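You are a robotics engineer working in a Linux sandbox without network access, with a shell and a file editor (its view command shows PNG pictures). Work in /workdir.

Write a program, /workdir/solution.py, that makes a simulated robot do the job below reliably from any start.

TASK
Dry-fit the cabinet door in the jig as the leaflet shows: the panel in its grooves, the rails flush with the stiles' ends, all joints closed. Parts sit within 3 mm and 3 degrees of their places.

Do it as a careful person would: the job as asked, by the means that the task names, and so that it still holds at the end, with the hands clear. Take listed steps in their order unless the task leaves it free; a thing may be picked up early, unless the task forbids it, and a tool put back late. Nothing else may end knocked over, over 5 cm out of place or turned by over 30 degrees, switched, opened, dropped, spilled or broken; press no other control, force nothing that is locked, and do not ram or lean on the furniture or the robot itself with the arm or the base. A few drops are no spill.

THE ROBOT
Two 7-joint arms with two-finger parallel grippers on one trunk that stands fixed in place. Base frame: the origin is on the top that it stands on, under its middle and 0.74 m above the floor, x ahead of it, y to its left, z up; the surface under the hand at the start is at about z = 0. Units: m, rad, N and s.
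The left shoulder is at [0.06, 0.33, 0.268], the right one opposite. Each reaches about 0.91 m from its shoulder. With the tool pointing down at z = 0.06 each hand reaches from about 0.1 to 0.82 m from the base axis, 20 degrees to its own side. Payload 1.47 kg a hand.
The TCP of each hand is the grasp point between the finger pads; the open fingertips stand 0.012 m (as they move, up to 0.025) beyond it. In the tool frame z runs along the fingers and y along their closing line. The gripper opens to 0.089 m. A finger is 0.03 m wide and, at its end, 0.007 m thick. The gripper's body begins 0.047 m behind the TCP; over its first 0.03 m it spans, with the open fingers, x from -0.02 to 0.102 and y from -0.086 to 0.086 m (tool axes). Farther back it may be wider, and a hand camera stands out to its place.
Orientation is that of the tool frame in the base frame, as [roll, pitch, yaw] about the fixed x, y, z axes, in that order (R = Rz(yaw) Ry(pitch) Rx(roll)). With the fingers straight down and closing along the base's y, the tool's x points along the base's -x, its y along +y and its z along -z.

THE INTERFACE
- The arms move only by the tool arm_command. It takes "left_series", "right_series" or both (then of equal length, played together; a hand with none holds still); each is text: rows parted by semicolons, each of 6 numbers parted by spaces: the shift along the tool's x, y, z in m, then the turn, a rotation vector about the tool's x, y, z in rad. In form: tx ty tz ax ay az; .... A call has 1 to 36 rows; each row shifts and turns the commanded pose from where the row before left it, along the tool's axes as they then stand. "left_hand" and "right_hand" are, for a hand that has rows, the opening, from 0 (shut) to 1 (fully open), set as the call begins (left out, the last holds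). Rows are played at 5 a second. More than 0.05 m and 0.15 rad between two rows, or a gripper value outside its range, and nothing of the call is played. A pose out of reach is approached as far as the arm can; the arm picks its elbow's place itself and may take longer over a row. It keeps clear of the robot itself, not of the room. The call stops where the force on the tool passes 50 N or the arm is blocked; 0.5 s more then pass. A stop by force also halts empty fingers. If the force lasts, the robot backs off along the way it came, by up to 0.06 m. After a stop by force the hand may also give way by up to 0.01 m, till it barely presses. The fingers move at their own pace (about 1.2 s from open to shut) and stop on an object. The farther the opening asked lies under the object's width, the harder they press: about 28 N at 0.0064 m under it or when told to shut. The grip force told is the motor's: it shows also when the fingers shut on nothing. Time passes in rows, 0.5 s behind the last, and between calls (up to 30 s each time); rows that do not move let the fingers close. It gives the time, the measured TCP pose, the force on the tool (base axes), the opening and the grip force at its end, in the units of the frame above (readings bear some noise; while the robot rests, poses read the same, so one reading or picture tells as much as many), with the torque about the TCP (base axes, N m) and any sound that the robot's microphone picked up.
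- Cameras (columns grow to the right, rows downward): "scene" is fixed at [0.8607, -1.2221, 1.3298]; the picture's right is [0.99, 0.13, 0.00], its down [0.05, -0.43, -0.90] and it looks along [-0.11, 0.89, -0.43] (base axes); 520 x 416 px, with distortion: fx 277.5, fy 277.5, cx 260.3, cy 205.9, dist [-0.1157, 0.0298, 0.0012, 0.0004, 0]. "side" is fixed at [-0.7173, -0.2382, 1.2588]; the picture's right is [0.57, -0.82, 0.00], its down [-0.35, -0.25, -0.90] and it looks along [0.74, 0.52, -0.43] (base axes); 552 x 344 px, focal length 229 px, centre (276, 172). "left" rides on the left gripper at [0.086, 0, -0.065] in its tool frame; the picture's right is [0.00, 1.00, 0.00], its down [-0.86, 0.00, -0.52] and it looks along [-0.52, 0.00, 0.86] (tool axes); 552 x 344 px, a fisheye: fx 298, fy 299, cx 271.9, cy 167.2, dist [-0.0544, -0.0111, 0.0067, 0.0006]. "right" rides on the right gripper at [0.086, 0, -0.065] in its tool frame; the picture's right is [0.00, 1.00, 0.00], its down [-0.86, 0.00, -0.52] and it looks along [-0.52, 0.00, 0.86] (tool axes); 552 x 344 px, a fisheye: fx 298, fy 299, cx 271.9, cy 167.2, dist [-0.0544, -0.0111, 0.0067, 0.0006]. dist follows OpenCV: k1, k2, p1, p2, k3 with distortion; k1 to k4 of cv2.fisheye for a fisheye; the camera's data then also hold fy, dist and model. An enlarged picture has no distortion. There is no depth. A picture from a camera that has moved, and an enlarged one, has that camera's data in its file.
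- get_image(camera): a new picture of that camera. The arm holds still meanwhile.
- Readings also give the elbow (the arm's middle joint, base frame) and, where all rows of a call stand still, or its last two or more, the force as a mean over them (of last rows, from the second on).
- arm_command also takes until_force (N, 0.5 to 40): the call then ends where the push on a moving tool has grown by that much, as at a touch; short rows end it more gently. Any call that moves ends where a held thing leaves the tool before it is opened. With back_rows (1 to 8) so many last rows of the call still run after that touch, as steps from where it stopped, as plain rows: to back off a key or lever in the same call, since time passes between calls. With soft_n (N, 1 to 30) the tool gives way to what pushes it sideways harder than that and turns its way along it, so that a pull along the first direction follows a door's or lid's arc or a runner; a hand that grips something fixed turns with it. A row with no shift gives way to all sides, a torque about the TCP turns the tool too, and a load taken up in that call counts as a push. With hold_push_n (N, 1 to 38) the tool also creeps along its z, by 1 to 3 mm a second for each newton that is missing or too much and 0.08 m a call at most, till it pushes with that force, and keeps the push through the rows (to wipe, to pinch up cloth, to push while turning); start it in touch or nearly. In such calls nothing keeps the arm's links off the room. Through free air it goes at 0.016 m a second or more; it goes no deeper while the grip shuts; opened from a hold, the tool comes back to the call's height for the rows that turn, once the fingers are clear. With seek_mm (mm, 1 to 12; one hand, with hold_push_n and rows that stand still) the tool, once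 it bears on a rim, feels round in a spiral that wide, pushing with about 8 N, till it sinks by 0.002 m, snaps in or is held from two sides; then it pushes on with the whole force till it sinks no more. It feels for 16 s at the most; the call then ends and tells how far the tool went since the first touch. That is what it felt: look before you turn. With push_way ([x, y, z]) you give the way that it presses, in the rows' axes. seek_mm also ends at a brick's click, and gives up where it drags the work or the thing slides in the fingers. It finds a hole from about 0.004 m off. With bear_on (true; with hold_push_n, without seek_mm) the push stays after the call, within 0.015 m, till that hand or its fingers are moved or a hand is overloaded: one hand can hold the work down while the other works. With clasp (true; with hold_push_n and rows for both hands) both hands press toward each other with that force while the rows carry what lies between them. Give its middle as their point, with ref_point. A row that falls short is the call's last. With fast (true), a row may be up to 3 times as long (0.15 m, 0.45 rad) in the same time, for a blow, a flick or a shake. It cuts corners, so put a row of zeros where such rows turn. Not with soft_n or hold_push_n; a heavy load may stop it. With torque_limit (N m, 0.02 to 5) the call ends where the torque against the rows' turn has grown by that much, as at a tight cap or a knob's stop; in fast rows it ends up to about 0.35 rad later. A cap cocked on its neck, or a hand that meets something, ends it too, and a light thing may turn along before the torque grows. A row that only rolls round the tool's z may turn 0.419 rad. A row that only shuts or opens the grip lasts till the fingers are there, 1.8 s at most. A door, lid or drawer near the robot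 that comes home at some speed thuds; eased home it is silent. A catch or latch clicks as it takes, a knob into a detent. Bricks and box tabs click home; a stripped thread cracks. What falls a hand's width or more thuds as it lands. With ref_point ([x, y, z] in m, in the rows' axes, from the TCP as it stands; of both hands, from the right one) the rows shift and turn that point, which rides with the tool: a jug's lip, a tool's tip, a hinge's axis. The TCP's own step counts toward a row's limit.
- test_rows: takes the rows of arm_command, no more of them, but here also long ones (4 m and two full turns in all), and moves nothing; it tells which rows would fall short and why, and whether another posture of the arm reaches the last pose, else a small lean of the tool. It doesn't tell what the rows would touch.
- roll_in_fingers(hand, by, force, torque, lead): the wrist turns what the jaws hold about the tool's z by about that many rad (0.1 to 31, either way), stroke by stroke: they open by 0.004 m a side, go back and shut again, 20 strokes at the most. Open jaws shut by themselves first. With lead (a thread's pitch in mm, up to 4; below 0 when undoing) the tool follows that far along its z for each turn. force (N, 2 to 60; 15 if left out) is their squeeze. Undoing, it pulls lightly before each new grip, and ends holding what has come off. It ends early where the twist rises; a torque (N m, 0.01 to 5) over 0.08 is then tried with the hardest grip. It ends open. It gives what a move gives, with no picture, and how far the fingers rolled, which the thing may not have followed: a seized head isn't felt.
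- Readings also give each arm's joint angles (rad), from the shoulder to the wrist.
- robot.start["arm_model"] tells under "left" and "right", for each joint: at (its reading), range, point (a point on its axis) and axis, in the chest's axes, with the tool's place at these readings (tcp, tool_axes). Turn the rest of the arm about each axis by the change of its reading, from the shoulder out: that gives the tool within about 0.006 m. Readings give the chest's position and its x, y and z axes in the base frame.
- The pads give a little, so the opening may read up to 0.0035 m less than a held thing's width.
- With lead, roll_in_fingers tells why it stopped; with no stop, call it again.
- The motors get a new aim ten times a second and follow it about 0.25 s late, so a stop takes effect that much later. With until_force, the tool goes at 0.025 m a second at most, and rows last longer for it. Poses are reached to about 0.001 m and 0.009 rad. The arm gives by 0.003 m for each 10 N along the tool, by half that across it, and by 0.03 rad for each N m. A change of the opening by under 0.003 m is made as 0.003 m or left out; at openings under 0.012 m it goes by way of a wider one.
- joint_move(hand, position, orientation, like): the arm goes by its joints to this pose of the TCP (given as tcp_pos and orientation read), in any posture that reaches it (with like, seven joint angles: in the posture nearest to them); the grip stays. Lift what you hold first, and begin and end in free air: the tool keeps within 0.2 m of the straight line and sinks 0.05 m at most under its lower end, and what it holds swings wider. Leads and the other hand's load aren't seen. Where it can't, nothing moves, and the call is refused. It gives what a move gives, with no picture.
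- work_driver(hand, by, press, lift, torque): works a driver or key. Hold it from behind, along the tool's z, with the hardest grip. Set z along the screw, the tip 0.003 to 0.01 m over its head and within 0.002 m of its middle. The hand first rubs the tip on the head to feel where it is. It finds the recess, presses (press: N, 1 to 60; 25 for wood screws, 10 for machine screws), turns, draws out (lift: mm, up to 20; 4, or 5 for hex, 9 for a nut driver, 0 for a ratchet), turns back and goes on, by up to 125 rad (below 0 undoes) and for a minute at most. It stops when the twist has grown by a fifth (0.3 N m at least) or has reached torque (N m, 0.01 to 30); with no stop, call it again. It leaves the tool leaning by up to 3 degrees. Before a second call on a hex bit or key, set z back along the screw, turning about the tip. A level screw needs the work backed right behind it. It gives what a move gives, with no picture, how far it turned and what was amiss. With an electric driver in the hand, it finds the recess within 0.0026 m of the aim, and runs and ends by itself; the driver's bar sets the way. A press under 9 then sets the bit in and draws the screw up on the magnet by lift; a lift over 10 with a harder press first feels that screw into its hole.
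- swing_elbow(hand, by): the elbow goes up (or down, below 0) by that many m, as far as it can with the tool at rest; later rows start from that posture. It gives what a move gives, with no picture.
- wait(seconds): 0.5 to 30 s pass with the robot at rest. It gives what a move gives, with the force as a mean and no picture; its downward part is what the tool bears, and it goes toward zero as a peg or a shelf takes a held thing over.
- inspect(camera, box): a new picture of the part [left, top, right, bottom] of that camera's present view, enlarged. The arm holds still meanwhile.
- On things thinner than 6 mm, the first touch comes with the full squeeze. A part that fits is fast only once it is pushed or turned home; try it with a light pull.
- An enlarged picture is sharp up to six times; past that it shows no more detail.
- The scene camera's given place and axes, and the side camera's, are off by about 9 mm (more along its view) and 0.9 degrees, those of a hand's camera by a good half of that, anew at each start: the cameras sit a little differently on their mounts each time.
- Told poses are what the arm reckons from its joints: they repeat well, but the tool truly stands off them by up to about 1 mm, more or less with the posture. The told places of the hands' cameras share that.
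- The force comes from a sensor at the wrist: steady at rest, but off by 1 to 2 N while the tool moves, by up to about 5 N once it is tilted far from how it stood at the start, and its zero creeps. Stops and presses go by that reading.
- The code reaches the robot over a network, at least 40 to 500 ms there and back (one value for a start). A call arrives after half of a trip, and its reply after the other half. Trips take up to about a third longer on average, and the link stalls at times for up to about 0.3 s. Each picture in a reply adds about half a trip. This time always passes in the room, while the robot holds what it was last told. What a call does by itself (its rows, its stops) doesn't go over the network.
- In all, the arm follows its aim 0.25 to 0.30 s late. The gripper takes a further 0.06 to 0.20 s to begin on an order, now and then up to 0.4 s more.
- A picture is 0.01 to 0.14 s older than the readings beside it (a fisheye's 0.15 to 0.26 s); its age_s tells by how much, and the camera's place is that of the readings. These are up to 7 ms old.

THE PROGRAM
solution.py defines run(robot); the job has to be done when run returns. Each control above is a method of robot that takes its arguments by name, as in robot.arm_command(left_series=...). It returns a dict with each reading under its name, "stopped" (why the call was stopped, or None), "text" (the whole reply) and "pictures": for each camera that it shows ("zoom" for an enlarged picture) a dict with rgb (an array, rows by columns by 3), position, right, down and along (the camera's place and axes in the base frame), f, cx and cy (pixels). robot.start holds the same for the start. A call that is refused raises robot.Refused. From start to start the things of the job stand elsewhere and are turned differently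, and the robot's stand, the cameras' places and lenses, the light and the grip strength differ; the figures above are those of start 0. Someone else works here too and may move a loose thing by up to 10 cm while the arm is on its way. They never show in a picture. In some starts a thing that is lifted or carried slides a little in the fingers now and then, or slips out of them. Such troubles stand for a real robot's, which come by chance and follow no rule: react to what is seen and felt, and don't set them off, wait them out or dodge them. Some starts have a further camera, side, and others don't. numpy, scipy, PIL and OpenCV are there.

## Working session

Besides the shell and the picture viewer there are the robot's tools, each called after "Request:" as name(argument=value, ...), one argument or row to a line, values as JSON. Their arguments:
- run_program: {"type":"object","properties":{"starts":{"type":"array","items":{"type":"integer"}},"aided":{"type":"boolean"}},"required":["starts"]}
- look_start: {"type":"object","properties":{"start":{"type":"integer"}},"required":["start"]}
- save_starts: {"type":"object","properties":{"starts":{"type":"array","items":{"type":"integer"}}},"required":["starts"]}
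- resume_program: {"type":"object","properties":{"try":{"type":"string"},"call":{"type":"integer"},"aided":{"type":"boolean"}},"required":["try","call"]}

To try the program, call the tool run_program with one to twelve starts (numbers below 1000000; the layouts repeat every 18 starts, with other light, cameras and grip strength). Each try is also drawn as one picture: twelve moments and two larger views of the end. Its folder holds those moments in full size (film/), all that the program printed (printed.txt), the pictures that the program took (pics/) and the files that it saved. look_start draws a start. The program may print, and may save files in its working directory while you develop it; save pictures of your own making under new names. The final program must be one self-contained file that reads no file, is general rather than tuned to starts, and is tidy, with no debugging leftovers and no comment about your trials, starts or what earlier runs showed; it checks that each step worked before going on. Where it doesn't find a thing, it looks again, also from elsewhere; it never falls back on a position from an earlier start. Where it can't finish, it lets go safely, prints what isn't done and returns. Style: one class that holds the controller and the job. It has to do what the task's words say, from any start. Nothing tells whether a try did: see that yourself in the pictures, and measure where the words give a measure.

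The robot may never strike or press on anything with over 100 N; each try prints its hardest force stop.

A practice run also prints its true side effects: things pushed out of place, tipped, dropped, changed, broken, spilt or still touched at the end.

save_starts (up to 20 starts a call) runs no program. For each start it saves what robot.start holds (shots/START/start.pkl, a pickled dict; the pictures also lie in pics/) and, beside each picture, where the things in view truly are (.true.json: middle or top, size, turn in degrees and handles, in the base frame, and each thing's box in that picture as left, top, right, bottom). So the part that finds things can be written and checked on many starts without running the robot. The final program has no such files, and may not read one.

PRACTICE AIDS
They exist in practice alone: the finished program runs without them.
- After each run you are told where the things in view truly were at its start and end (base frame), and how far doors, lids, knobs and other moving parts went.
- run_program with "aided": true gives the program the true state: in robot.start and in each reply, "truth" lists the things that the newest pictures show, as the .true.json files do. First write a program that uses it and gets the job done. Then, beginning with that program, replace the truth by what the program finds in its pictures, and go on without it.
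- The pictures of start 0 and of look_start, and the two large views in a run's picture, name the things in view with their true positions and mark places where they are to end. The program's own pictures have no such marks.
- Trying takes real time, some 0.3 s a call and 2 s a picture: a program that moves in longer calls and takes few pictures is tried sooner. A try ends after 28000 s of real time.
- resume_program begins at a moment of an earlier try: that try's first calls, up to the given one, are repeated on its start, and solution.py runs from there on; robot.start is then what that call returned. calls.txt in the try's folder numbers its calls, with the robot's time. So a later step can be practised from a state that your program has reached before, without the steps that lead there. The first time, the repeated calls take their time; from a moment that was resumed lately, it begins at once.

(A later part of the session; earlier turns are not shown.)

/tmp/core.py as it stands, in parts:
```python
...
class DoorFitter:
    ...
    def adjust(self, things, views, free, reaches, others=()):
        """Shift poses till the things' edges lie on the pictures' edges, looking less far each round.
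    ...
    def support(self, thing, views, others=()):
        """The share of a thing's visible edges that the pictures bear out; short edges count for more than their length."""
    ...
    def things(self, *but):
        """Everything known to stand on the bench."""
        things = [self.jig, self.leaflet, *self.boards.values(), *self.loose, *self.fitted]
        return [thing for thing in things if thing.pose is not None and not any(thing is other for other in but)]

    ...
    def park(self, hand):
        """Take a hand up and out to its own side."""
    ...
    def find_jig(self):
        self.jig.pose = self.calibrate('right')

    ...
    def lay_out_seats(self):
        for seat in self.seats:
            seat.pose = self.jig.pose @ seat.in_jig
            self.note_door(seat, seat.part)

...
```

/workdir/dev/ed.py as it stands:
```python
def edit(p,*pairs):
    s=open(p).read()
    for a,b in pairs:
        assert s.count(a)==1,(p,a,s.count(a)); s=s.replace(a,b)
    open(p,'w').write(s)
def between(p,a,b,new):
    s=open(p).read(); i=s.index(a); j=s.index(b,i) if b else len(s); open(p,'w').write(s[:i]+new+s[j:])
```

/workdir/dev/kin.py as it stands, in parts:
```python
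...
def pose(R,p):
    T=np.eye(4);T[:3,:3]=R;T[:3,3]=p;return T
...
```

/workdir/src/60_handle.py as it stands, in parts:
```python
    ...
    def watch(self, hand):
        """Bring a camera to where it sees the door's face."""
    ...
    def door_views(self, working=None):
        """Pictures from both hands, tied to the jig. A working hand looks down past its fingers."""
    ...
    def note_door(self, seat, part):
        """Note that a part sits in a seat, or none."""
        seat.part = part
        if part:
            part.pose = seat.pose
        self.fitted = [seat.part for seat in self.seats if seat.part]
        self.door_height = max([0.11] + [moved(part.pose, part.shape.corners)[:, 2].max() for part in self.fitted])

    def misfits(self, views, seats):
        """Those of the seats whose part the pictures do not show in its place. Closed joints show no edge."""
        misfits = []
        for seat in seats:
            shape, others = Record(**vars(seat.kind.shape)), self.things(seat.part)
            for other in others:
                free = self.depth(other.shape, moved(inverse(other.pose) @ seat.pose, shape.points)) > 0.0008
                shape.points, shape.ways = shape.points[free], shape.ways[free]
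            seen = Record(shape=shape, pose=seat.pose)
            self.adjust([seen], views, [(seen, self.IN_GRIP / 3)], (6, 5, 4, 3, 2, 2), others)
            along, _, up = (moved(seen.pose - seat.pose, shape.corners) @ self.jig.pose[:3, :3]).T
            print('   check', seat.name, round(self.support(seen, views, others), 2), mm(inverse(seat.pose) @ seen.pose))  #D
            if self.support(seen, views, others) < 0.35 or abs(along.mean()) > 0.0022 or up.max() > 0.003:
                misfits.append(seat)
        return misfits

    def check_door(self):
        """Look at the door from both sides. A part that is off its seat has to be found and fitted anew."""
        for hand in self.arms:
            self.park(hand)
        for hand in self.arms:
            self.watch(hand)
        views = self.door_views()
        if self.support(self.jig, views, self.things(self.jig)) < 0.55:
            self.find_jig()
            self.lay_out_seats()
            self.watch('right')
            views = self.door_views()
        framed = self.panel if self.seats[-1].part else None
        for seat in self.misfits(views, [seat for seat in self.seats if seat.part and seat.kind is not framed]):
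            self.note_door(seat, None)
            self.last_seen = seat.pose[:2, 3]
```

```bash
cd /workdir && cat src/00_head.py src/10_shape.py src/30_look.py src/40_fit.py
```

```text
"""Dry-fit a cabinet door upright in its jig: bottom stile, two rails, panel, top stile.

Poses are 4 x 4 matrices in the base frame. Lengths are in m; shapes are drawn up in mm.
"""
import itertools
from functools import partial
from types import SimpleNamespace as Record

import cv2
import numpy as np
from scipy.spatial import ConvexHull
from scipy.spatial.distance import cdist
from scipy.spatial.transform import Rotation


def frame(shift=(0, 0, 0), turn=(0, 0, 0)):
    """Pose from a shift and a turn, given as a rotation vector or matrix."""
    pose = np.eye(4)
    pose[:3, :3] = turn if np.ndim(turn) == 2 else Rotation.from_rotvec(turn).as_matrix()
    pose[:3, 3] = shift
    return pose


def motion(pose):
    """Shift and rotation vector of a pose, or of a stack of poses."""
    turn = Rotation.from_matrix(pose[..., :3, :3]).as_rotvec()
    return np.concatenate([pose[..., :3, 3], turn], -1)


def moved(pose, points):
    """Points carried by a pose, or by each of a stack of poses."""
    return points @ np.swapaxes(pose[..., :3, :3], -1, -2) + pose[..., None, :3, 3]


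def length(vectors):
    return np.sqrt(np.einsum('...i,...i', vectors, vectors))


def unit(vectors):
    return vectors / (length(vectors)[..., None] + 1e-12)


inverse = np.linalg.inv


class DoorFitter:
    OTHER = {'left': 'right', 'right': 'left'}
    DOWN = np.diag([-1.0, 1, -1])
    SHEET = frame([0, -0.0965, 0.007], [-np.pi / 6, 0, 0])
    # How far a fit may shift and turn a thing, a camera on its mount, or the camera for one view.
    ON_BENCH = np.array([0.01, 0.01, 0, 0, 0, 0.05])
    LOOSE = np.array([0.005, 0.005, 0.005, 0.1, 0.1, 0.1])
    AT_HAND = np.array([0.001, 0.001, 0.001, 0.001, 0.001, 0.001])
    IN_GRIP = np.array([0.004, 0.0005, 0.004, 0.004, 0.08, 0.004])
    ON_MOUNT = np.array([0.006, 0.006, 0.012, 0.012, 0.012, 0.012])
    IN_VIEW = np.array([0.0015, 0.0015, 0.0015, 0.005, 0.005, 0.005])

    def __init__(self, robot):
        self.robot, self.state = robot, robot.start
        self.random = np.random.default_rng(0)
        self.hand_shapes, self.at_rest, self.relooks, self.bench_views = {}, None, 0, []
        self.arms = {hand: self.build_arm(hand) for hand in self.OTHER}
        self.jig = Record(name='jig', shape=self.jig_shape(), pose=None)
        self.wall = Record(name='rod over the left arm', shape=self.room_shape(), pose=None)
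        self.leaflet = Record(name='leaflet', shape=self.leaflet_shape(), pose=None)
        self.bench = Record(shape=self.shape([self.block(0, 800, -700, 800, -50, 0)], 0.5), pose=np.eye(4))
        self.door_height, self.last_seen = 0.11, None
        self.boards = {hand: Record(shape=shape, pose=None) for hand, shape in zip(('right', 'left'), self.board_shapes())}
        self.stile, self.rail, self.panel = self.part_kinds()
        self.loose, self.fitted = [], []
        # The parts' places in the leaflet's order, and the heights over them at which a part is lined up.
        seats = [('bottom stile', self.stile, frame([0, 0, 0.0485]), [0.095]),
                 ('first rail', self.rail, frame([0.0918, 0, 0.115]), [0.048, 0.014]),
                 ('second rail', self.rail, frame([-0.0918, 0, 0.115], [0, 0, np.pi]), [0.048, 0.014]),
                 ('panel', self.panel, frame([0, 0, 0.114]), [0.099]),
                 ('top stile', self.stile, frame([0, 0, 0.1815], [np.pi, 0, 0]), [0.015])]
        self.seats = [Record(name=name, kind=kind, in_jig=pose, stages=stages, part=None) for name, kind, pose, stages in seats]

    # ------------------------------------------------------------------ shapes

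    @staticmethod
    def prism(outline, axis, low, high):
        """The two end faces of a convex outline drawn out along an axis."""
        return np.array([np.insert(np.array(outline, float), axis, end, axis=1) for end in (low, high)]) / 1000

    def block(self, x0, x1, y0, y1, z0, z1):
        return self.prism([(x0, y0), (x1, y0), (x1, y1), (x0, y1)], 2, z0, z1)

    def shape(self, prisms, step=0.004):
        """A solid of prisms: its faces' planes and points along its sharp edges, with their directions."""
        planes = [np.unique(ConvexHull(p.reshape(-1, 3)).equations.round(7), axis=0) for p in prisms]
        points, ways = [], []
        for ends in prisms:
            for a, b in [*zip(*ends), *zip(ends.reshape(-1, 3), np.roll(ends, 1, 1).reshape(-1, 3))]:
                count = max(1, round(length(b - a) / step))
                points += list(np.linspace(a, b, 2 * count + 1)[1::2])
                ways += [unit(b - a)] * count
        shape = Record(planes=planes, corners=np.vstack([p.reshape(-1, 3) for p in prisms]))
        points, ways = np.array(points), np.array(ways)
        across = unit(np.cross(ways, [0.53, 0.61, 0.59]))
        angles = np.linspace(0, 2 * np.pi, 72, endpoint=False)[:, None, None]
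        ring = points + 2e-4 * (np.cos(angles) * across + np.sin(angles) * np.cross(ways, across))
        filled = (self.depth(shape, ring) < 1e-6).mean(0)
        sharp = (np.abs(filled - 0.5) > 0.03) & (filled < 0.97)
        shape.points, shape.ways = points[sharp], ways[sharp]
        shape.low, shape.high = shape.corners.min(0), shape.corners.max(0)
        return shape

    @staticmethod
    def depth(shape, points):
        """How far points lie outside a shape, at least; negative inside."""
        flat = points.reshape(-1, 3).T
        return np.min([(p[:, :3] @ flat + p[:, 3:]).max(0) for p in shape.planes], 0).reshape(points.shape[:-1])

    @staticmethod
    def hidden(thing, eye, points):
        """Which points the thing hides from the eye."""
        local = moved(inverse(thing.pose), np.vstack([eye, points]))
        hidden = np.zeros(len(points), bool)
        for planes in thing.shape.planes:
            rate = planes[:, :3] @ (local[1:] - local[0]).T + 1e-12
            cut = -(planes[:, :3] @ local[0] + planes[:, 3] + 2e-4)[:, None] / rate
            hidden |= np.where(rate < 0, cut, 0).max(0) < np.where(rate > 0, cut, 1).min(0)
        return hidden

    def jig_shape(self):
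        """Steel plate, wooden base, two end posts and four cheeks; x runs along the door."""
        prisms = [self.block(-145, 145, -70, 70, 0, 8), self.block(-145, 145, -50, 50, 8, 20)]
        for a in (1, -1):
            post = np.array([(121, 20), (145, 20), (145, 110), (125, 110), (121, 102)])
            cheek = np.array([(10, 20), (40, 20), (40, 50), (13, 50), (10, 45.7)])
            prisms.append(self.prism(post * [a, 1], 1, -19, 19))
            prisms += [self.prism(cheek * [b, 1], 0, 50 * a, 110 * a) for b in (1, -1)]
        return self.shape(prisms, 0.006)

    def board_shapes(self):
        """The two boards on which the parts were laid out; their slots run along x."""
        signs = (1, -1)
        cleats = [self.block(70 * a, 110 * a, y * b, (y + 9) * b, 9, 21) for a in signs for b in signs for y in (14.5, 46.5)]
        strips = [self.block(-90, 90, y * b, (y + 11.5) * b, 9, 23) for b in signs for y in (29.5, 49)]
        return (self.shape([self.block(-130, 130, -75, 75, 0, 9), *cleats], 0.006),
                self.shape([self.block(-95, 95, -85, 85, 0, 9), *strips], 0.006))

    def part_kinds(self):
        """The door's parts about their middles, standing as in the jig. A stile's groove is up, a rail's toward -x."""
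        tenons = [(3.1, 45), (1.8, 47.3), (-1.8, 47.3), (-3.1, 45), (-3.1, -45), (-1.8, -47.3), (1.8, -47.3), (3.1, -45)]
        stile = [self.block(-120, 120, -9.5, 9.5, -28.5, 18.5)]
        rail = [self.block(-18.5, 28.5, -9.5, 9.5, -38, 38), self.prism(tenons, 0, -18.5, 28.5)]
        for b in (1, -1):
            stile.append(self.block(-120, 120, 3.55 * b, 9.5 * b, 18.5, 28.5))
            rail.append(self.block(-28.5, -18.5, 3.55 * b, 9.5 * b, -38, 38))
        panel = [self.block(-71.7, 71.7, -2.7, 2.7, -46.7, 46.7)]
        same, about_x, about_y, about_z = [frame(turn=turn) for turn in np.pi * np.eye(4, 3, -1)]
        by_a_tenon = [frame([0, 0, z]) @ turn for z in (0, 0.01, -0.01) for turn in (same, about_z)]
        return (self.kind('stile', stile, (240, 19, 57), [same, about_z], [same, about_x]),
                self.kind('rail', rail, (57, 19, 76), [same, about_x], by_a_tenon),
                self.kind('panel', panel, (144, 6, 94), [same, about_x, about_y, about_z], [same]))

    def kind(self, name, prisms, size, alike, confused):
        """A kind of part. alike are the turns that leave it unchanged, confused the moves that leave it looking much the same."""
        shape = self.shape(prisms)
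        marks = [np.linspace(-half, half, 2 * int(half / 0.016) + 3)[1::2] for half in shape.high]
        shape.filling = np.array(list(itertools.product(*marks)))
        kind = Record(name=name, shape=shape, size=np.array(size) / 1000, alike=np.array(alike), confused=np.array(confused))
        kind.grasps = self.grasps(kind)
        return kind

    def room_shape(self):
        """The bench top's front and right edges, and the rod with its plate on the wall stud, from the stud's foot."""
        ring = np.array([(8.6 * np.cos(a), 460 + 8.6 * np.sin(a)) for a in np.arange(16) * np.pi / 8])
        shape = self.shape([self.block(100, 702, -1080, 143, -1, 0), self.block(-25, 25, 3, 8, 420, 500),
                            self.prism(ring[::4], 1, -375, 3), self.prism(ring, 1, -375.5, -375)], 0.012)
        real = (np.abs(shape.points[:, 0] - 0.1) > 1e-4) & (shape.points[:, 1] < 0.14)
        shape.points, shape.ways = shape.points[real], shape.ways[real]
        return shape

    def leaflet_shape(self):
        """The sheet, leaning back toward +y, with its two printed frames."""
        blocks = [self.block(-209, 209, 0, 1, 0, 299), self.block(-200, 200, -0.4, 0, 7.5, 137.5),
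                  self.block(-200, 200, -0.4, 0, 138.5, 268)]
        return self.shape([moved(self.SHEET, block) for block in blocks], 0.012)

    @staticmethod
    def fingertip(opening):
        """How far the fingertips stand beyond the TCP: the fingers swing on parallel links."""
        return np.sqrt(0.055 ** 2 - (opening / 2 - 0.009) ** 2) - 0.030

    def hand_shape(self, opening):
        """Fingers, their links, the gripper's body and the camera, in the tool frame."""
        key = round(opening * 500)
        if key not in self.hand_shapes:
            tip = 1000 * self.fingertip(opening)
            finger = np.array([(0, 0), (7, 0), (33, -56), (33, -68), (0, -68)]) + [key, tip]
            prisms = [self.prism(finger * [a, 1], 0, -15.5, 15.5) for a in (1, -1)]
            prisms += [self.block(-20, 20, -key / 2 - 64, key / 2 + 64, -90, -45),
                       self.block(-40, 40, -52, 52, -200, -77), self.block(40, 103, -20, 20, -120, -46),
                       self.block(-75, -40, -25, 25, -125, -77)]
            self.hand_shapes[key] = self.shape(prisms, 0.005)
        return self.hand_shapes[key]

    def hand(self, hand):
        return Record(shape=self.hand_shape(self.state[hand + '_grip_width']), pose=self.tool(hand))

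    # ------------------------------------------------------------------ looking

    def picture(self, hand, target, half_angle):
        """An enlarged picture from a hand's camera, centred on a point."""
        if self.state is not self.at_rest:
            self.state = self.at_rest = self.robot.wait(seconds=0.5)
        x, y, z = moved(inverse(self.tool(hand)), np.array([target]))[0] - [0.086, 0, -0.065]
        ray = unit(np.array([y, -0.855 * x - 0.518 * z, -0.518 * x + 0.855 * z]))
        half = min(298 * half_angle, 166)
        middle = np.clip([272, 167] + 298 * np.arccos(ray[2]) * unit(ray[:2]), half, np.array([552, 344]) - half)
        box = [int(v) for v in np.r_[middle - half, middle + half]]
        return self.make_view(hand, self.robot.inspect(camera=hand, box=box)['pictures']['zoom'])

    def aim(self, hand, target, offsets, upright=False):
        """Bring a camera to target + the first offset that it can reach, facing the target. Returns whether it could.

        With upright the camera leads on the far side of the hand, so that views from all round also roll it round.
        """
        now = self.joints(hand)
        for offset in offsets:
            ray = unit(-offset)
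            across = unit(np.cross([1e-3, 0, 1], ray))
            facing = frame(target + offset, np.c_[np.cross(across, ray), across, ray])
            best, least = None, np.inf
            for roll in np.arange(-3, 5) * np.pi / 4:
                tool = facing @ frame(turn=[0, 0, roll]) @ frame(turn=[0, 0.33, 0]) @ frame([-0.086, 0, 0.065])
                posture, cost = self.posture_for(hand, tool)
                if posture is not None:
                    cost += 3 * abs(roll) if upright else length(posture - now)
                    best, least = (posture, cost) if cost < least else (best, least)
            if best is not None:
                self.travel(hand, best)
                return True
        return False

    def change_of_view(self):
        """A turn about the vertical, so that each new look after a failure is from somewhere else."""
        return frame(turn=[0, 0, 0.55 * np.sin(1.9 * self.relooks)])[:3, :3]

    def views_of(self, hand, target, offsets, half_angle=0.5, upright=False):
        """Pictures of a point from about these offsets, as far as the hand gets there."""
        views, spreads = [], np.array([0, 0.1, 0.1, 0.15, 0.15, 0.2, 0.2, 0.25, 0.3, 0.3, 0.4, 0.4])
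        for offset in np.array(offsets) @ self.change_of_view():
            near = offset + self.random.normal(0, length(offset), (12, 3)) * [1, 1, 0.4] * spreads[:, None]
            if self.aim(hand, np.array(target, float), near, upright):
                views.append(self.picture(hand, target, half_angle))
        if len(views) < min(2, len(offsets) - 1):
            raise RuntimeError(f'the {hand} hand cannot get its camera into place')
        return views
    # ------------------------------------------------------------------ measuring

    def make_view(self, hand, picture):
        axes = Rotation.from_matrix(np.c_[picture['right'], picture['down'], picture['along']]).as_matrix()
        tone = cv2.GaussianBlur(np.log(picture['rgb'].astype(np.float32) + 20), (0, 0), 0.8)
        peer = self.OTHER[hand]
        middles, radii = self.body(peer, self.joints(peer))
        balls = np.unique(np.c_[middles[0, :6].reshape(-1, 3), radii[:6].ravel()], axis=0)
        fingers = Record(shape=Record(planes=self.hand(hand).shape.planes[:2]), pose=self.tool(hand))
        return Record(arm=self.arms[hand], told=frame(picture['position'], axes), pose=np.eye(4), tone=tone,
                      focal=picture['f'], centre=np.array([picture['cx'], picture['cy']]) - 0.5,
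                      hands=[fingers, self.hand(peer)], balls=balls, edges={})

    @staticmethod
    def camera(view):
        """Where the camera truly was: as told, corrected for its mount and for this one view."""
        return view.told @ view.arm.mount.pose @ view.pose

    def pixels(self, view, points):
        local = moved(inverse(self.camera(view)), points)
        return view.centre + view.focal * local[..., :2] / np.maximum(local[..., 2:], 1e-3)

    def visible(self, view, points, things):
        """Which points lie in the picture and behind neither these things nor the robot."""
        eye, pixels = self.camera(view)[:3, 3], self.pixels(view, points)
        seen = np.all((pixels > 5) & (pixels < np.array(view.tone.shape[1::-1]) - 6), 1)
        for thing in [*things, *view.hands]:
            seen[seen] = ~self.hidden(thing, eye, points[seen])
        rays, balls = points[seen] - eye, view.balls[:, :3] - eye
        along = unit(rays) @ balls.T
        hit = (length(balls) ** 2 - along ** 2 < view.balls[:, 3] ** 2) & (along > 0) & (along < length(rays)[:, None])
        seen[seen] = ~hit.any(1)
        return seen

    def match(self, view, thing, chosen, reach):
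        """For edge points of a thing: the edge's normal in the picture, and offset and strength of the nearest step.

        Reach and offset count in units of a pixel or, from close by, of the width of an eased edge.
        """
        points = moved(thing.pose, thing.shape.points[chosen])
        pixels = self.pixels(view, points)
        along = unit(self.pixels(view, points + 1e-3 * thing.shape.ways[chosen] @ thing.pose[:3, :3].T) - pixels)
        normal = along[:, ::-1] * [-1, 1]
        slack = np.hypot(0.9, 4e-4 * view.focal / length(points - self.camera(view)[:3, 3]).mean())
        reach = reach * slack
        marks = np.arange(-np.ceil(reach) - 2, np.ceil(reach) + 3)
        grid = (pixels[:, None] + marks[:, None] * normal[:, None]).astype(np.float32)
        along = along[:, None].astype(np.float32)
        profile = sum(cv2.remap(view.tone, grid + k * along, None, cv2.INTER_LINEAR, borderMode=cv2.BORDER_REPLICATE)
                      for k in (-3, -1.5, 0, 1.5, 3)) / 5
        slope = length(profile[:, 2:] - profile[:, :-2]) / 2
        before, at, after = slope[:, :-2], slope[:, 1:-1], slope[:, 2:]
        peak = (at >= before) & (at > after) & (at > 0.012)
        offsets = marks[2:-2] + peak * 0.5 * (before - after) / np.minimum(before - 2 * at + after, -1e-9)
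        strength = peak * np.minimum(at / 0.05, 1)
        best = np.arange(len(points)), (strength * np.exp(-0.5 * (offsets / (0.6 * reach)) ** 2)).argmax(1)
        return normal / slack, offsets[best] / slack, strength[best]

    def adjust(self, things, views, free, reaches, others=()):
        """Shift poses till the things' edges lie on the pictures' edges, looking less far each round.

        free lists (record, leeway of its six degrees of freedom); a record is a thing, a view or a camera mount.
        """
        leeway = np.concatenate([spread for _, spread in free]) + 1e-9
        total = np.zeros(len(leeway))
        for turn, reach in enumerate(reaches):
            if turn % 3 == 0:
                pairs = [(view, thing, self.visible(view, moved(thing.pose, thing.shape.points), [*things, *others]))
                         for view in views for thing in things]
            rows = []
            for view, thing, seen in pairs:
                if not seen.any():
                    continue
                normal, offset, weight = self.match(view, thing, seen, reach)
                into = inverse(self.camera(view)) @ thing.pose
                own = thing.shape.points[seen]
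                local = moved(into, own)
                slope = np.c_[normal, -np.sum(normal * local[:, :2], 1) / local[:, 2]] * view.focal / local[:, 2:]
                by_thing = np.c_[slope @ into[:3, :3], np.cross(own, slope @ into[:3, :3])]
                by_camera = -np.c_[slope, np.cross(local, slope)]
                blocks = [by_thing if who is thing else by_camera * (who is view or who is view.arm.mount)
                          for who, _ in free]
                rows.append(np.column_stack([*blocks, offset, weight]))
            if not rows:
                return
            rows = np.vstack(rows)
            slopes, offsets, step = rows[:, :-2], rows[:, -2], np.zeros(len(leeway))
            for width in (1, 0.5, 0.3, 0.25):
                weighted = slopes.T * rows[:, -1] ** 2 / (1 + ((offsets - slopes @ step) / (width * reach)) ** 2)
                weighted /= reach ** 2
                step = np.linalg.solve(weighted @ slopes + np.diag(leeway ** -2.0),
                                       weighted @ offsets - total / leeway ** 2)
            total += step
            for (who, _), change in zip(free, step.reshape(-1, 6)):
                who.pose = who.pose @ frame(change[:3], change[3:])

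    def support(self, thing, views, others=()):
        """The share of a thing's visible edges that the pictures bear out; short edges count for more than their length."""
        hits, counts = np.zeros(3), np.full(3, 2.0)
        for view in views:
            seen = self.visible(view, moved(thing.pose, thing.shape.points), [thing, *others])
            if seen.any():
                _, offset, strength = self.match(view, thing, seen, 3)
                hits += strength * np.exp(-0.5 * (offset / 1.2) ** 2) @ thing.shape.ways[seen] ** 2
                counts += np.sum(thing.shape.ways[seen] ** 2, 0)
        return np.average(hits / counts, weights=np.sqrt(counts - 1.9))

    @staticmethod
    def edge_map(view, blur):
        """At half size and for eight directions: how near a pixel is to an edge that runs that way."""
        if blur not in view.edges:
            gx, gy = (cv2.Sobel(view.tone, cv2.CV_32F, k, 1 - k, scale=1 / 8) for k in (1, 0))
            xx, xy, yy = (cv2.GaussianBlur((a * b).sum(2), (0, 0), 1) for a, b in ((gx, gx), (gx, gy), (gy, gy)))
            angle, strength = np.arctan2(-2 * xy, yy - xx), np.sqrt(np.hypot(2 * xy, yy - xx))
            ridge = cv2.Canny((gx * 4000).astype(np.int16), (gy * 4000).astype(np.int16), 36, 60, L2gradient=True) > 0
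            maps = []
            for k in range(8):
                aligned, nearness = ridge & (np.cos(angle - k * np.pi / 4) > 0.8), 0
                for level in (0.015, 0.04):
                    away = cv2.distanceTransform(np.uint8(~(aligned & (strength > level))), cv2.DIST_L2, 3)[::2, ::2]
                    nearness = nearness + 0.5 * np.exp(-0.5 * np.minimum(away / blur, 9) ** 2)
                maps.append(np.pad(nearness[1:-1, 1:-1], 1))
            view.edges[blur] = np.array(maps)
        return view.edges[blur]

    def on_edges(self, view, points, ways, blur):
        """How well edge points with their directions fall on the picture's edges, from 0 to 1."""
        edges, pixels = self.edge_map(view, blur), self.pixels(view, points)
        along = self.pixels(view, points + 1e-3 * ways) - pixels
        direction = np.rint(np.arctan2(along[..., 1], along[..., 0]) * 8 / np.pi).astype(int) % 8
        cell = np.clip(np.rint(pixels / 2), 0, np.array(edges.shape[:0:-1]) - 1).astype(int)
        return edges[direction, cell[..., 1], cell[..., 0]]

    @staticmethod
    def places(xs, ys, yaws):
        """A grid of poses on the bench."""
        poses = np.tile([frame(turn=[0, 0, yaw]) for yaw in yaws], (len(xs), len(ys), 1, 1, 1))
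        poses[..., 0, 3], poses[..., 1, 3] = np.reshape(xs, (-1, 1, 1)), np.reshape(ys, (-1, 1))
        return poses.reshape(-1, 4, 4)

    def search(self, thing, views, places, leeway, others=()):
        """Put a thing at the best of these places, or leave it near its own; returns how well the pictures bear it out."""
        usual, scores = Record(shape=thing.shape, pose=places.mean(0) if thing.pose is None else thing.pose), 0
        for view in views:
            seen = self.visible(view, moved(usual.pose, thing.shape.points), [*others] + [usual] * (thing.pose is not None))
            if thing.pose is None:
                seen &= ~self.hidden(Record(shape=thing.shape, pose=np.eye(4)), [0, 0, 9], thing.shape.points)
            sample = self.random.permutation(np.flatnonzero(seen))[:min(seen.sum() // 3, 50)]
            points, ways = thing.shape.points[sample], thing.shape.ways[sample]
            scores = scores + np.concatenate([
                self.on_edges(view, moved(some, points), ways @ some[:, :3, :3].transpose(0, 2, 1), 5).sum(1)
                for some in np.array_split(places, len(places) // 2000 + 1)])
        starts, found = [] if thing.pose is None else [thing.pose], []
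        apart = max(0.01, length(thing.shape.high - thing.shape.low) / 35)
        for _ in range(6):
            starts.append(places[scores.argmax()])
            scores[length(moved(places - starts[-1], thing.shape.corners[:8])).max(1) < apart] = 0
        for thing.pose in starts:
            self.adjust([thing], views, [(thing, leeway)], (8, 6, 4, 3, 2, 2), others)
            found.append((self.support(thing, views, others), thing.pose))
        quality, thing.pose = max(found, key=lambda entry: entry[0] + 0.03 * (entry is found[0]))
        return quality

    def find_steel_plate(self, views):
        """The place where two dark grey strips flank a wooden base."""
        grid = np.stack(np.meshgrid(np.arange(0, 1, 0.005), np.arange(-0.6, 0.6, 0.005), 0.008, indexing='ij'), -1)
        steel = 0
        for view in views:
            usual = np.median(view.tone, (0, 1))
            grey = view.tone[..., 0] - view.tone[..., 2] < usual[0] - usual[2] - 0.22
            dark = view.tone[..., 1] < usual[1] - 0.2
            layers = np.dstack([grey & dark, grey]).astype(np.float32)
            steel = steel + cv2.remap(layers, self.pixels(view, grid[:, :, 0]).astype(np.float32), None, cv2.INTER_LINEAR)
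        steel = cv2.GaussianBlur(steel, (0, 0), 1)
        places = self.places(np.arange(0.33, 0.68, 0.008), np.arange(-0.25, 0.3, 0.008), np.arange(0, np.pi, 0.05))
        scores = 0
        for y, layer, sign in ((0.06, 0, 1), (-0.06, 0, 1), (0, 1, -1), (0.09, 0, -0.5), (-0.09, 0, -0.5)):
            cell = np.rint(moved(places, np.linspace([-0.135, y, 0], [0.135, y, 0], 10)) / 0.005).astype(int)
            scores = scores + sign * steel[cell[..., 0], cell[..., 1] + 120, layer].sum(1)
        return places[scores.argmax()]
```

```bash
cd /workdir && cat > /tmp/e1.py <<'EOF'
from ed import edit, between
edit('src/60_handle.py',
('''        """Those of the seats whose part the pictures do not show in its place. Closed joints show no edge."""
''','''        """Those of the seats whose part the pictures do not show in its place.

        Closed joints show no edge, so a part's height is judged by what rests on it, if anything does.
        """
'''),
('''            self.adjust([seen], views, [(seen, self.IN_GRIP / 3)], (6, 5, 4, 3, 2, 2), others)
''','''            covered = any(part.pose[2, 3] > seat.pose[2, 3] + 0.03 for part in self.fitted)
            self.adjust([seen], views, [(seen, self.IN_GRIP / 3 * (np.eye(6)[0] if covered else 1))], (6, 5, 4, 3, 2, 2), others)
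'''),
('''        """Look at the door from both sides. A part that is off its seat has to be found and fitted anew."""
        for hand in self.arms:
            self.park(hand)
        for hand in self.arms:
            self.watch(hand)
        views = self.door_views()
        if self.support(self.jig, views, self.things(self.jig)) < 0.55:
            self.find_jig()
            self.lay_out_seats()
            self.watch('right')
            views = self.door_views()
        framed = self.panel if self.seats[-1].part else None
        for seat in self.misfits(views, [seat for seat in self.seats if seat.part and seat.kind is not framed]):
            self.note_door(seat, None)
''','''        """Look at the door from both sides. A part that two looks show off its seat has to be found and fitted anew."""
        framed = self.panel if self.seats[-1].part else None
        doubtful = [seat for seat in self.seats if seat.part and seat.kind is not framed]
        for _ in range(2):
            for hand in self.arms:
                self.park(hand)
            for hand in self.arms:
                self.watch(hand)
            views = self.door_views()
            if self.support(self.jig, views, self.things(self.jig)) < 0.55:
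                self.find_jig()
                self.lay_out_seats()
                self.watch('right')
                views = self.door_views()
            doubtful = self.misfits(views, doubtful)
            if not doubtful:
                return
            self.relooks += 1
        for seat in doubtful:
            self.note_door(seat, None)
'''))
EOF
dev/py /tmp/e1.py; cat src/20_arm.py
```

```text
    # ------------------------------------------------------------------ arms

    # Joint ranges that keep well off the stops and keep the hand off its own forearm.
    LOW = np.array([-2.5, -1.7, -2.5, 0.6, -2.3, 0.0, -2.75])
    HIGH = np.array([2.5, 1.7, 2.5, 2.95, 2.3, 2.55, 2.75])
    # Each link is the hull of a few balls (x, y, z, radius): right arm, all joints at zero.
    LINKS = [[(0, 78, 270, 52), (20, 75, 382, 48), (-20, 75, 382, 48), (0, 0, 385, 47)],
             [(0, 0, 440, 43), (0, 0, 498, 42), (47, 35, 564, 38), (53, -40, 560, 41)],
             [(53, -73, 560, 40), (36, -87, 607, 36), (-26, -72, 646, 39), (-25, 0, 642, 43), (-25, 0, 715, 43)],
             [(-25, 0, 745, 42), (-25, -50, 830, 32), (-25, -53, 903, 37)],
             [(-25, 25, 903, 37), (-25, -20, 903, 37), (-101, 0, 893, 38), (-101, 0, 960, 40)],
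             [(-101, 0, 1000, 40), (-101, 0, 1080, 40)]]
    # Fingers and camera as balls in the tool frame.
    HAND = [(0, 57, -60, 32), (0, -57, -60, 32), (0, 50, -20, 24), (0, -50, -20, 24), (0, 40, 5, 22),
            (0, -40, 5, 22), (0, 0, 5, 24), (88, 0, -68, 26), (60, 0, -100, 18), (-45, 0, -90, 30)]

    def build_arm(self, hand):
        """Screw axes and collision balls of an arm, with all its joints at zero."""
        told = self.robot.start['arm_model'][hand]
        undo, screws = frame([0, 0, 0.268]), []
        for point, axis, angle in zip(told['point'], unit(np.array(told['axis'])), told['at']):
            point, axis = moved(undo, np.array([point]))[0], undo[:3, :3] @ axis
            screw = np.zeros((4, 4))
            screw[:3] = np.c_[np.cross(np.eye(3), axis), np.cross(point, axis)]
            screws.append(screw)
            undo = frame(point, -axis * angle) @ frame(-point) @ undo
        axes = Rotation.from_matrix(np.transpose(told['tool_axes'])).as_matrix()
        tool = undo @ frame(told['tcp'], axes)
        side = 1 if hand == 'left' else -1
        foot = np.array([0.06, 0.33 * side, 0])
        balls = []
        for corners in self.LINKS:
            corners = np.array(corners) / 1000 * [1, -side, 1, 1] + np.r_[foot, 0]
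            between = [np.linspace(a, b, int(length(a - b) / 0.025) + 2)[1:-1]
                       for a, b in itertools.combinations(corners, 2)]
            balls.append(np.vstack([corners, *between]))
        return Record(hand=hand, screws=np.array(screws), tool=tool, foot=foot, balls=balls,
                      elbow=foot + [[0.0525, 0, 0.561]], load=None, rest=None, mount=Record(pose=np.eye(4)))

    def joints(self, hand):
        return np.array(self.state[hand + '_joint angles'])

    def tool(self, hand):
        turn = Rotation.from_euler('xyz', self.state[hand + '_orientation']).as_matrix()
        return frame(self.state[hand + '_tcp_pos'], turn)

    def links(self, hand, postures):
        """How each link is displaced from the zero posture: [posture, link, 4, 4]."""
        screws, angles = self.arms[hand].screws, np.atleast_2d(postures)[..., None, None]
        links = np.eye(4) + np.sin(angles) * screws + (1 - np.cos(angles)) * (screws @ screws)
        for i in range(1, 7):
            links[:, i] = links[:, i - 1] @ links[:, i]
        return links

    def forward(self, hand, postures):
        """Tool poses and Jacobians, with turns weighted by 0.3 m."""
        arm, links = self.arms[hand], self.links(hand, postures)
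        tools = links[:, 6] @ arm.tool
        axes = np.einsum('bnij,nj->bni', links[..., :3, :3], arm.screws[:, [2, 0, 1], [1, 2, 0]])
        shifts = np.einsum('bnij,nj->bni', links[..., :3, :3], arm.screws[:, :3, 3])
        shifts += np.cross(axes, tools[:, None, :3, 3] - links[..., :3, 3])
        return tools, np.concatenate([shifts, 0.3 * axes], 2).transpose(0, 2, 1)

    def elbow_height(self, hand, postures):
        return moved(self.links(hand, postures)[:, 2], self.arms[hand].elbow)[:, 0, 2]

    def swivel(self, hand, postures):
        """The joint motion that leaves the tool at rest, the elbow's rise along it, the arm's ease."""
        _, gains, ways = np.linalg.svd(self.forward(hand, postures)[1])
        way = ways[:, 6]
        rise = (self.elbow_height(hand, postures + 1e-3 * way) - self.elbow_height(hand, postures - 1e-3 * way)) / 2e-3
        return way, rise, gains[:, 5]

    def reach(self, hand, postures, tools, rounds):
        """Bring postures to tool poses by the least joint motion, as the rows do."""
        for _ in range(rounds):
            now, jacobian = self.forward(hand, postures)
            turn = motion(tools @ inverse(now))[:, 3:]
            miss = np.c_[(tools - now)[:, :3, 3], 0.3 * turn]
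            across = jacobian.transpose(0, 2, 1)
            step = (across @ np.linalg.solve(jacobian @ across + 2e-5 * np.eye(6), miss[..., None]))[..., 0]
            postures = postures + step / np.maximum(1, length(step) / 0.5)[:, None]
        return postures, length(miss)

    def predict(self, hand, posture, tools):
        """The postures that rows through these tool poses lead to; None if one is out of reach."""
        postures = [posture[None]]
        for tool in tools:
            posture, miss = self.reach(hand, postures[-1], tool, 4)
            if miss[0] > 0.002:
                return None
            postures.append(posture)
        return np.vstack(postures)

    def body(self, hand, postures):
        """The balls' middles [posture, link, ball, 3] and radii [link, ball]. The last link is the hand with its load."""
        arm, links = self.arms[hand], self.links(hand, postures)
        grip = np.array(self.HAND) / 1000
        if arm.load:
            middles = moved(arm.load.in_hand, arm.load.shape.filling)
            grip = np.r_[grip, np.c_[middles, np.full(len(middles), 0.02)]]
        balls = np.array([np.resize(some, (max(map(len, arm.balls)), 4)) for some in [*arm.balls, grip]])
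        return moved(np.concatenate([links[:, 1:], links[:, 6:] @ arm.tool], 1), balls[..., :3]), balls[..., 3]

    @staticmethod
    def box(low, high, pose=np.eye(4), rounding=0.0):
        low, high = np.array(low), np.array(high)
        return Record(into=inverse(pose @ frame((low + high) / 2)), half=(high - low) / 2, rounding=rounding)

    @staticmethod
    def distance(box, points):
        out = np.abs(points @ box.into[:3, :3].T + box.into[:3, 3]) - box.half
        deepest = np.maximum(np.maximum(out[..., 0], out[..., 1]), out[..., 2])
        return length(np.maximum(out, 0)) + np.minimum(deepest, 0) - box.rounding

    def gaps(self, hand, postures, low=False, other=None):
        """Room between each link and each obstacle: [posture, pair].

        Gaps count for more near the shoulder, where a link strays less from its plan, but the elbow
        gives the leaflet a wide berth. Unless low, the hand has to stay above the work. other is the
        other arm's posture, by default its present one.
        """
        peer, foot = self.OTHER[hand], self.arms[hand].foot
        middles, radii = self.body(hand, postures)
        centres = middles.mean(2)
        sizes = (length(middles[0] - centres[0, :, None]) + radii).max(1)
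        peer_middles, peer_radii = self.body(peer, self.joints(peer) if other is None else other)

        def to_peer(points):
            apart = cdist(points.reshape(-1, 3), peer_middles.reshape(-1, 3)) - peer_radii.ravel()
            return apart.min(1).reshape(points.shape[:-1])

        boxes = [self.box(foot, foot + [0, 0, 0.3], rounding=0.1), *self.work_space(), *self.fixtures()]
        gaps = []
        for distance in [*(partial(self.distance, box) for box in boxes), to_peer]:
            near = np.nonzero(distance(centres) - sizes < 0.06)
            gaps.append(np.full(centres.shape[:2], 0.06))
            gaps[-1][near] = (distance(middles[near]) - radii[near[1]]).min(1, initial=0.06)
        gaps = np.stack(gaps, 2)
        gaps[:, :4, 0] = 1
        if low:
            gaps[:, 5:, 1:3] = gaps[:, 5:, -2:] = 1
        gaps[:, 1, -2] = 2 * gaps[:, 1, -2] - 0.06
        gaps[:, 0] *= 5
        gaps[:, 1] *= 1.5
        return gaps.reshape(len(gaps), -1)

    def strain(self, hand, postures, gaps=None):
        """Terms that grow as a posture nears an obstacle, a joint stop or a singularity."""
        gaps = self.gaps(hand, postures) if gaps is None else gaps
        tight = np.maximum(1 - gaps / 0.06, 0) ** 2 + 3 * np.maximum(1 - gaps / 0.02, 0) ** 2
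        over = np.maximum(np.maximum(self.LOW - postures, postures - self.HIGH) + 0.15, 0)
        stiff = np.maximum(0.06 - self.swivel(hand, postures)[2], 0)
        return np.c_[12 * tight, 8 * over, 60 * stiff]

    def allowed(self, hand, postures):
        """Which postures are in range, with the left elbow ahead of the rod and no shoulder beyond the leaflet's corner."""
        turns = np.linspace(self.joints(hand), postures, 7).reshape(-1, 7)
        shoulder = self.arms[hand].balls[0][:1]
        room = self.distance(self.fixtures()[-1], moved(self.links(hand, turns)[:, 0], shoulder[:, :3])) - shoulder[0, 3]
        return (np.all((postures > self.LOW) & (postures < self.HIGH), 1) & ((postures[:, 1] > 0.25) | (hand == 'right'))
                & (room.reshape(7, -1).min(0) > min(0.003, room[0, 0] - 0.003)))

    def postures_at(self, hand, tool):
        """Postures that hold the tool at a pose, with the elbow anywhere from one side over the top to the other."""
        arm = self.arms[hand]
        wrist = tool[:3, 3] - 0.25 * tool[:3, 2] - arm.foot - [0, 0, 0.268]
        if length(wrist) > 0.72:
            return np.zeros((0, 7))
        sense, bend = arm.screws[0, 1, 0], np.arccos((length(wrist) - 0.06) / 0.67)
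        side, swivels = unit(np.cross([0, 0, 1], wrist)), np.linspace(-1.5, 1.5, 19)[:, None]
        out = np.cos(swivels) * np.cross(unit(wrist), side) + np.sin(swivels) * side
        upper = np.cos(bend + 0.25) * unit(wrist) + np.sin(bend + 0.25) * out
        forward = np.where((upper @ (wrist * [1, 1, 0]) > 0) | (hand == 'left'), 1, -1)[:, None]
        hinge = forward * unit(np.cross([0, 0, 1], upper))
        seeds = np.zeros((len(swivels), 7))
        seeds[:, 0] = sense * np.arctan2(-hinge[:, 0], hinge[:, 1])
        seeds[:, 1] = forward[:, 0] * np.arccos(upper[:, 2])
        seeds[:, 2] = arm.screws[2, 1, 0] * np.arctan2(hinge @ wrist, np.cross(hinge, upper) @ wrist)
        seeds[:, 3] = 2 * bend + 0.4
        pointing = tool[:3, 2] @ self.links(hand, seeds)[:, 3, :3, :3]
        seeds[:, 4] = arm.screws[4, 1, 0] * np.arctan2(pointing[:, 1], pointing[:, 0])
        seeds[:, 5] = np.arccos(pointing[:, 2].clip(-1, 1))
        local = inverse(self.forward(hand, seeds)[0]) @ tool
        seeds[:, 6] = np.arctan2(local[:, 1, 0], local[:, 0, 0]) * arm.screws[6, 1, 0]
        postures, miss = self.reach(hand, seeds, tool, 8)
        postures[:, 6] = (postures[:, 6] + np.pi) % (2 * np.pi) - np.pi
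        return postures[(miss < 5e-4) & self.allowed(hand, postures)]

    def posture_for(self, hand, *tools, **where):
        """The easiest posture at the first of these poses from which rows lead down through the rest, and its cost."""
        ways = self.postures_at(hand, tools[-1])[:, None]
        for tool in self.line(tools[::-1], 0.04):
            if len(ways):
                postures, miss = self.reach(hand, ways[:, 0], tool, 4)
                ways = np.concatenate([postures[:, None], ways], 1)[(miss < 0.002) & self.allowed(hand, postures)]
        if len(ways):
            ways = ways[self.gaps(hand, ways[:, 0], **where).min(1) > 0.012]
        if not len(ways):
            return None, np.inf
        postures = ways.reshape(-1, 7)
        gaps = self.gaps(hand, postures, low=len(tools) > 1, **where)
        costs = np.where(gaps.min(1) > 0.018, length(self.strain(hand, postures, gaps)), np.inf)
        costs = min(len(tools), 2) * costs.reshape(len(ways), -1).max(1) + np.minimum(ways[:, -1, 2] ** 2, 2)
        return ways[costs.argmin(), 0] if costs.min() < np.inf else None, costs.min()

    # ------------------------------------------------------------------ planning

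    @staticmethod
    def spaced(path, step):
        """The same path through joint space, with evenly spaced nodes."""
        path = np.asarray(path)
        run = np.r_[0, np.cumsum(length(np.diff(path, axis=0) * [1, 1.5, 1, 1, 0.6, 0.6, 0.4]))]
        marks = np.linspace(0, run[-1], int(run[-1] / step) + 2)
        return np.transpose([np.interp(marks, run, angles) for angles in path.T])

    def explore(self, hand, start, goal):
        """A free path between two postures: trees grow from both till they meet."""
        trees = []
        for root in (start, goal):
            nodes = [root]
            while self.gaps(hand, nodes[-1]).min() < 0.02 and len(nodes) < 25:
                tries = nodes[-1] + self.random.normal(0, 0.012, (60, 7))
                nodes.append(tries[length(self.strain(hand, tries)).argmin()])
            trees.append(Record(nodes=nodes, parents=list(range(-1, len(nodes) - 1))))

        def grow(tree, aim, need):
            last = length((np.array(tree.nodes) - aim) * [1, 1.5, 0.8, 0.8, 0.3, 0.3, 0.1]).argmin()
            line = self.spaced([tree.nodes[last], aim], 0.05)[1:]
            for piece in np.array_split(line, (len(line) + 3) // 4):
                if self.gaps(hand, piece).min() < need:
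                    return False
                tree.nodes.append(piece[-1])
                tree.parents.append(last)
                last = len(tree.nodes) - 1
            return True

        def branch(tree, node):
            return (branch(tree, tree.parents[node]) if tree.parents[node] >= 0 else []) + [tree.nodes[node]]

        for attempt in range(6000):
            need = max(0.015 - attempt * 4e-6, 0.003)
            one, other = trees[attempt % 2], trees[1 - attempt % 2]
            count = len(one.nodes)
            if attempt:
                near = one.nodes[self.random.integers(count)]
                aim = near + self.random.uniform(0, 0.5) * (other.nodes[0] - near) + self.random.normal(0, 0.6, 7)
                grow(one, np.clip(aim, self.LOW + 0.3, self.HIGH - 0.3), need)
            if (len(one.nodes) > count or not attempt) and grow(other, one.nodes[-1], need):
                return np.array(branch(trees[0], -1) + branch(trees[1], -1)[::-1])
        raise RuntimeError(f'the {hand} arm has no free way')

    def ease(self, hand, path, rounds):
        """Pull a path short, away from obstacles, and into motions that rows and elbow swings can make.

        A load's own way counts most, and keeps over the bench.
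        """
        load = self.arms[hand].load

        def terms(paths):
            steps = np.diff(paths, axis=1).reshape(-1, 7)
            middles = (paths[:, 1:] + paths[:, :-1]).reshape(-1, 7) / 2
            way, rise, _ = self.swivel(hand, middles)
            swing = way * (np.sum(way * steps, 1) * (1.5 + 25 * np.exp(-(rise / 0.03) ** 2)))[:, None]
            strain = self.strain(hand, middles) * np.sqrt(length(steps) ** 2 + 1e-4)[:, None]
            if load:
                places = (self.forward(hand, paths.reshape(-1, 7))[0] @ load.in_hand)[:, :3, 3].reshape(len(paths), -1, 3)
                brink = np.maximum(0.12 - self.inland(places[:, 1:].reshape(-1, 3)), 0)
                strain = np.c_[strain, 25 * np.diff(places, axis=1).reshape(-1, 3), 8 * brink]
            return np.c_[steps * [1, 1.5, 1, 1, 0.6, 0.6, 0.4], swing, strain].reshape(len(paths), len(path) - 1, -1)

        for turn in range(rounds):
            path = self.spaced(path, 0.12) if turn % 5 == 0 else path
            count = len(path)
            if count < 3:
                break
            nudged = np.tile(path, (15, 1, 1))
            for k in range(14):
                nudged[k, k // 7::2, k % 7] += 1e-4
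            values = terms(nudged)
            slopes = ((values[:14] - values[14]) / 1e-4).transpose(1, 0, 2)
            curve, pull = np.zeros((7 * count, 7 * count)), np.zeros(7 * count)
            for i, slope in enumerate(slopes):
                slope, span = np.roll(slope, 7 * (i % 2), 0), slice(7 * i, 7 * i + 14)
                curve[span, span] += slope @ slope.T
                pull[span] += slope @ values[14, i]
            tries = np.tile(path, (7, 1, 1))
            for trial, damping in zip(tries, (0.03, 0.2, 1, 5, 30, 300)):
                step = np.linalg.solve(curve[7:-7, 7:-7] + damping * np.eye(7 * count - 14), pull[7:-7])
                trial[1:-1] -= step.reshape(-1, 7) / max(1, np.abs(step).max() / 0.2)
            costs = (terms(tries) ** 2).sum((1, 2))
            path = tries[costs.argmin()]
            if costs.min() > 0.997 * costs[-1]:
                break
        return self.spaced(path, 0.06)

    def plan(self, hand, goal):
        """A path to a posture: the straight one where that is well clear."""
        path = self.spaced([self.joints(hand), goal], 0.06)
        expected = self.predict(hand, path[0], self.forward(hand, path[1:])[0])
        if (expected is None or self.arms[hand].load or length(expected[-1] - goal) > 0.5
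                or self.gaps(hand, expected).min() < 0.045):
            return self.ease(hand, self.explore(hand, path[0], goal), 80)
        return expected

    # ------------------------------------------------------------------ moving

    @staticmethod
    def line(poses, step=0.03):
        """Poses along straight lines between the given ones, a row apart; the first is left out."""
        out = []
        for a, b in zip(poses, poses[1:]):
            move = motion(inverse(a) @ b)
            count = int(max(length(move[:3]) / step, length(move[3:]) / (4 * step))) + 1
            out += [a @ frame(move[:3] * k / count, move[3:] * k / count) for k in range(1, count + 1)]
        return out

    def play(self, hand, poses, step=0.03, opening=None, **options):
        """Take the tool from where it stands through the poses. Returns why it stopped early, or None."""
        poses = [self.tool(hand), *poses]
        poses = np.array(poses[:1] + self.line(poses, step))
        rows = motion(inverse(poses[:-1]) @ poses[1:])
        if opening is not None:
            options[hand + '_hand'] = float(np.clip(opening / 0.089, 0, 1))
        for first in range(0, len(rows), 36):
            options[hand + '_series'] = ';'.join(' '.join(f'{v:.6f}' for v in row) for row in rows[first:first + 36])
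            self.state = self.robot.arm_command(**options)
            self.check_grips()
            if self.state['stopped']:
                return self.state['stopped']
        return None

    def swing(self, hand, aim):
        """Swing the elbow toward a posture, where its height tells the way."""
        now = self.joints(hand)
        way = self.swivel(hand, now[None])[0][0]
        arc = now + np.linspace(0, way @ (aim - now), 5)[:, None] * way
        arc = self.reach(hand, arc, self.forward(hand, now)[0][0], 3)[0]
        rises = np.diff(self.elbow_height(hand, arc))
        rise = rises[np.cumprod(rises * rises[0] > 0) > 0].sum()
        if abs(rise) > 0.002 and abs(rises[0]) > 0.012 * length(arc[1] - arc[0]):
            self.state = self.robot.swing_elbow(hand=hand, by=float(rise))

    def travel(self, hand, goal):
        self.follow(hand, self.plan(hand, goal))

    def rejoin(self, hand, path, rounds):
        """Bend the beginning of a path to where the arm truly is."""
        return np.vstack([self.ease(hand, np.vstack([self.joints(hand), path[:35]]), rounds), path[35:]])

    def follow(self, hand, path):
        """Go along a path of postures, in pieces short enough for the elbow to keep to it."""
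        least, setbacks, came = 1, 0, [self.tool(hand)]
        for _ in range(200):
            tools, expected = self.forward(hand, path[:60])[0], path[:1]
            for tool in tools[1:]:
                expected = np.r_[expected, self.reach(hand, expected[-1:], tool, 3)[0]]
            room, steps = self.gaps(hand, expected).min(1), np.arange(len(tools))
            stray = length(self.body(hand, expected)[0] - self.body(hand, path[:60])[0])[:, 1].max(1) + 0.001 * steps
            safe = ((stray < 0.4 * room) | (steps <= least)) & (room > min(0.006, room[0] - 5e-4))
            count = np.cumprod(safe).sum() - 1
            if count and not self.play(hand, tools[1:count + 1]):
                self.swing(hand, path[count])
                if count == len(path) - 1:
                    return
                came += list(tools[1:count + 1])
                least = least + 1 if length(self.joints(hand) - path[0]) < 0.1 else 1
                path = self.rejoin(hand, path[count + 1:], 4)
                continue
            got = length(expected[:count + 1] - self.joints(hand)).argmin()
            came += list(tools[1:got + 1])
            self.play(hand, came[:-8:-1], 0.015)
            came, setbacks = came[:-6] or came[:1], setbacks + (3 if count else 1)
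            if setbacks > 4:
                break
            path = self.rejoin(hand, path[got:], 60)
        raise RuntimeError(f'the {hand} arm does not get through')

    def fixtures(self):
        """Boxes round what stands near the arms: the camera mast, the room and, last, the leaflet."""
        boxes = [self.box([0, 0, -0.15], [0, 0, 0.59], frame([0, 0, 0.15], [0, -0.274, 0]), 0.02),
                 self.box([-0.11, -0.04, 0.78], [-0.11, 0.04, 0.78], rounding=0.05)]
        if self.wall.pose is not None:
            at = self.wall.pose
            rod = self.box([0, -0.371, 0.46], [0, 0, 0.46], at, 0.009)
            stud = self.box([-0.045, 0.003, 0], [0.08, 0.05, 2], at)
            lamp = self.box([-0.125, -0.037, 0.45], [0.125, 0.037, 0.73], at @ frame([-0.354, -0.203, 0], [0, 0, 2.065]))
            beyond = [([-0.05, 0.41, 0], [0.05, 2, 2]), ([0, 0.5, 0], [1, 2, 2]), ([-1, -2, 0], [-0.31, 2, 2])]
            boxes += [rod, stud, lamp] + [self.box(low, high, at) for low, high in beyond]
        if self.leaflet.pose is not None:
            return boxes + [self.sheet(self.leaflet.pose)]
        return boxes + [self.box([0.13, -0.25, 0], [0.33, 0.25, 0.265])]

    def sheet(self, pose):
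        return self.box([-0.21, 0, 0], [0.21, 0.002, 0.297], pose @ self.SHEET, 0.009)

    def work_space(self):
        """Two boxes that a travelling hand stays out of: the loose parts' and the door's."""
        loose = self.box([0.2, -0.8, -0.1], [0.8, 0.9, 0.11])
        if self.jig.pose is None:
            return [loose, loose]
        return [loose, self.box([-0.125, -0.012, 0], [0.125, 0.012, self.door_height], self.jig.pose)]
```

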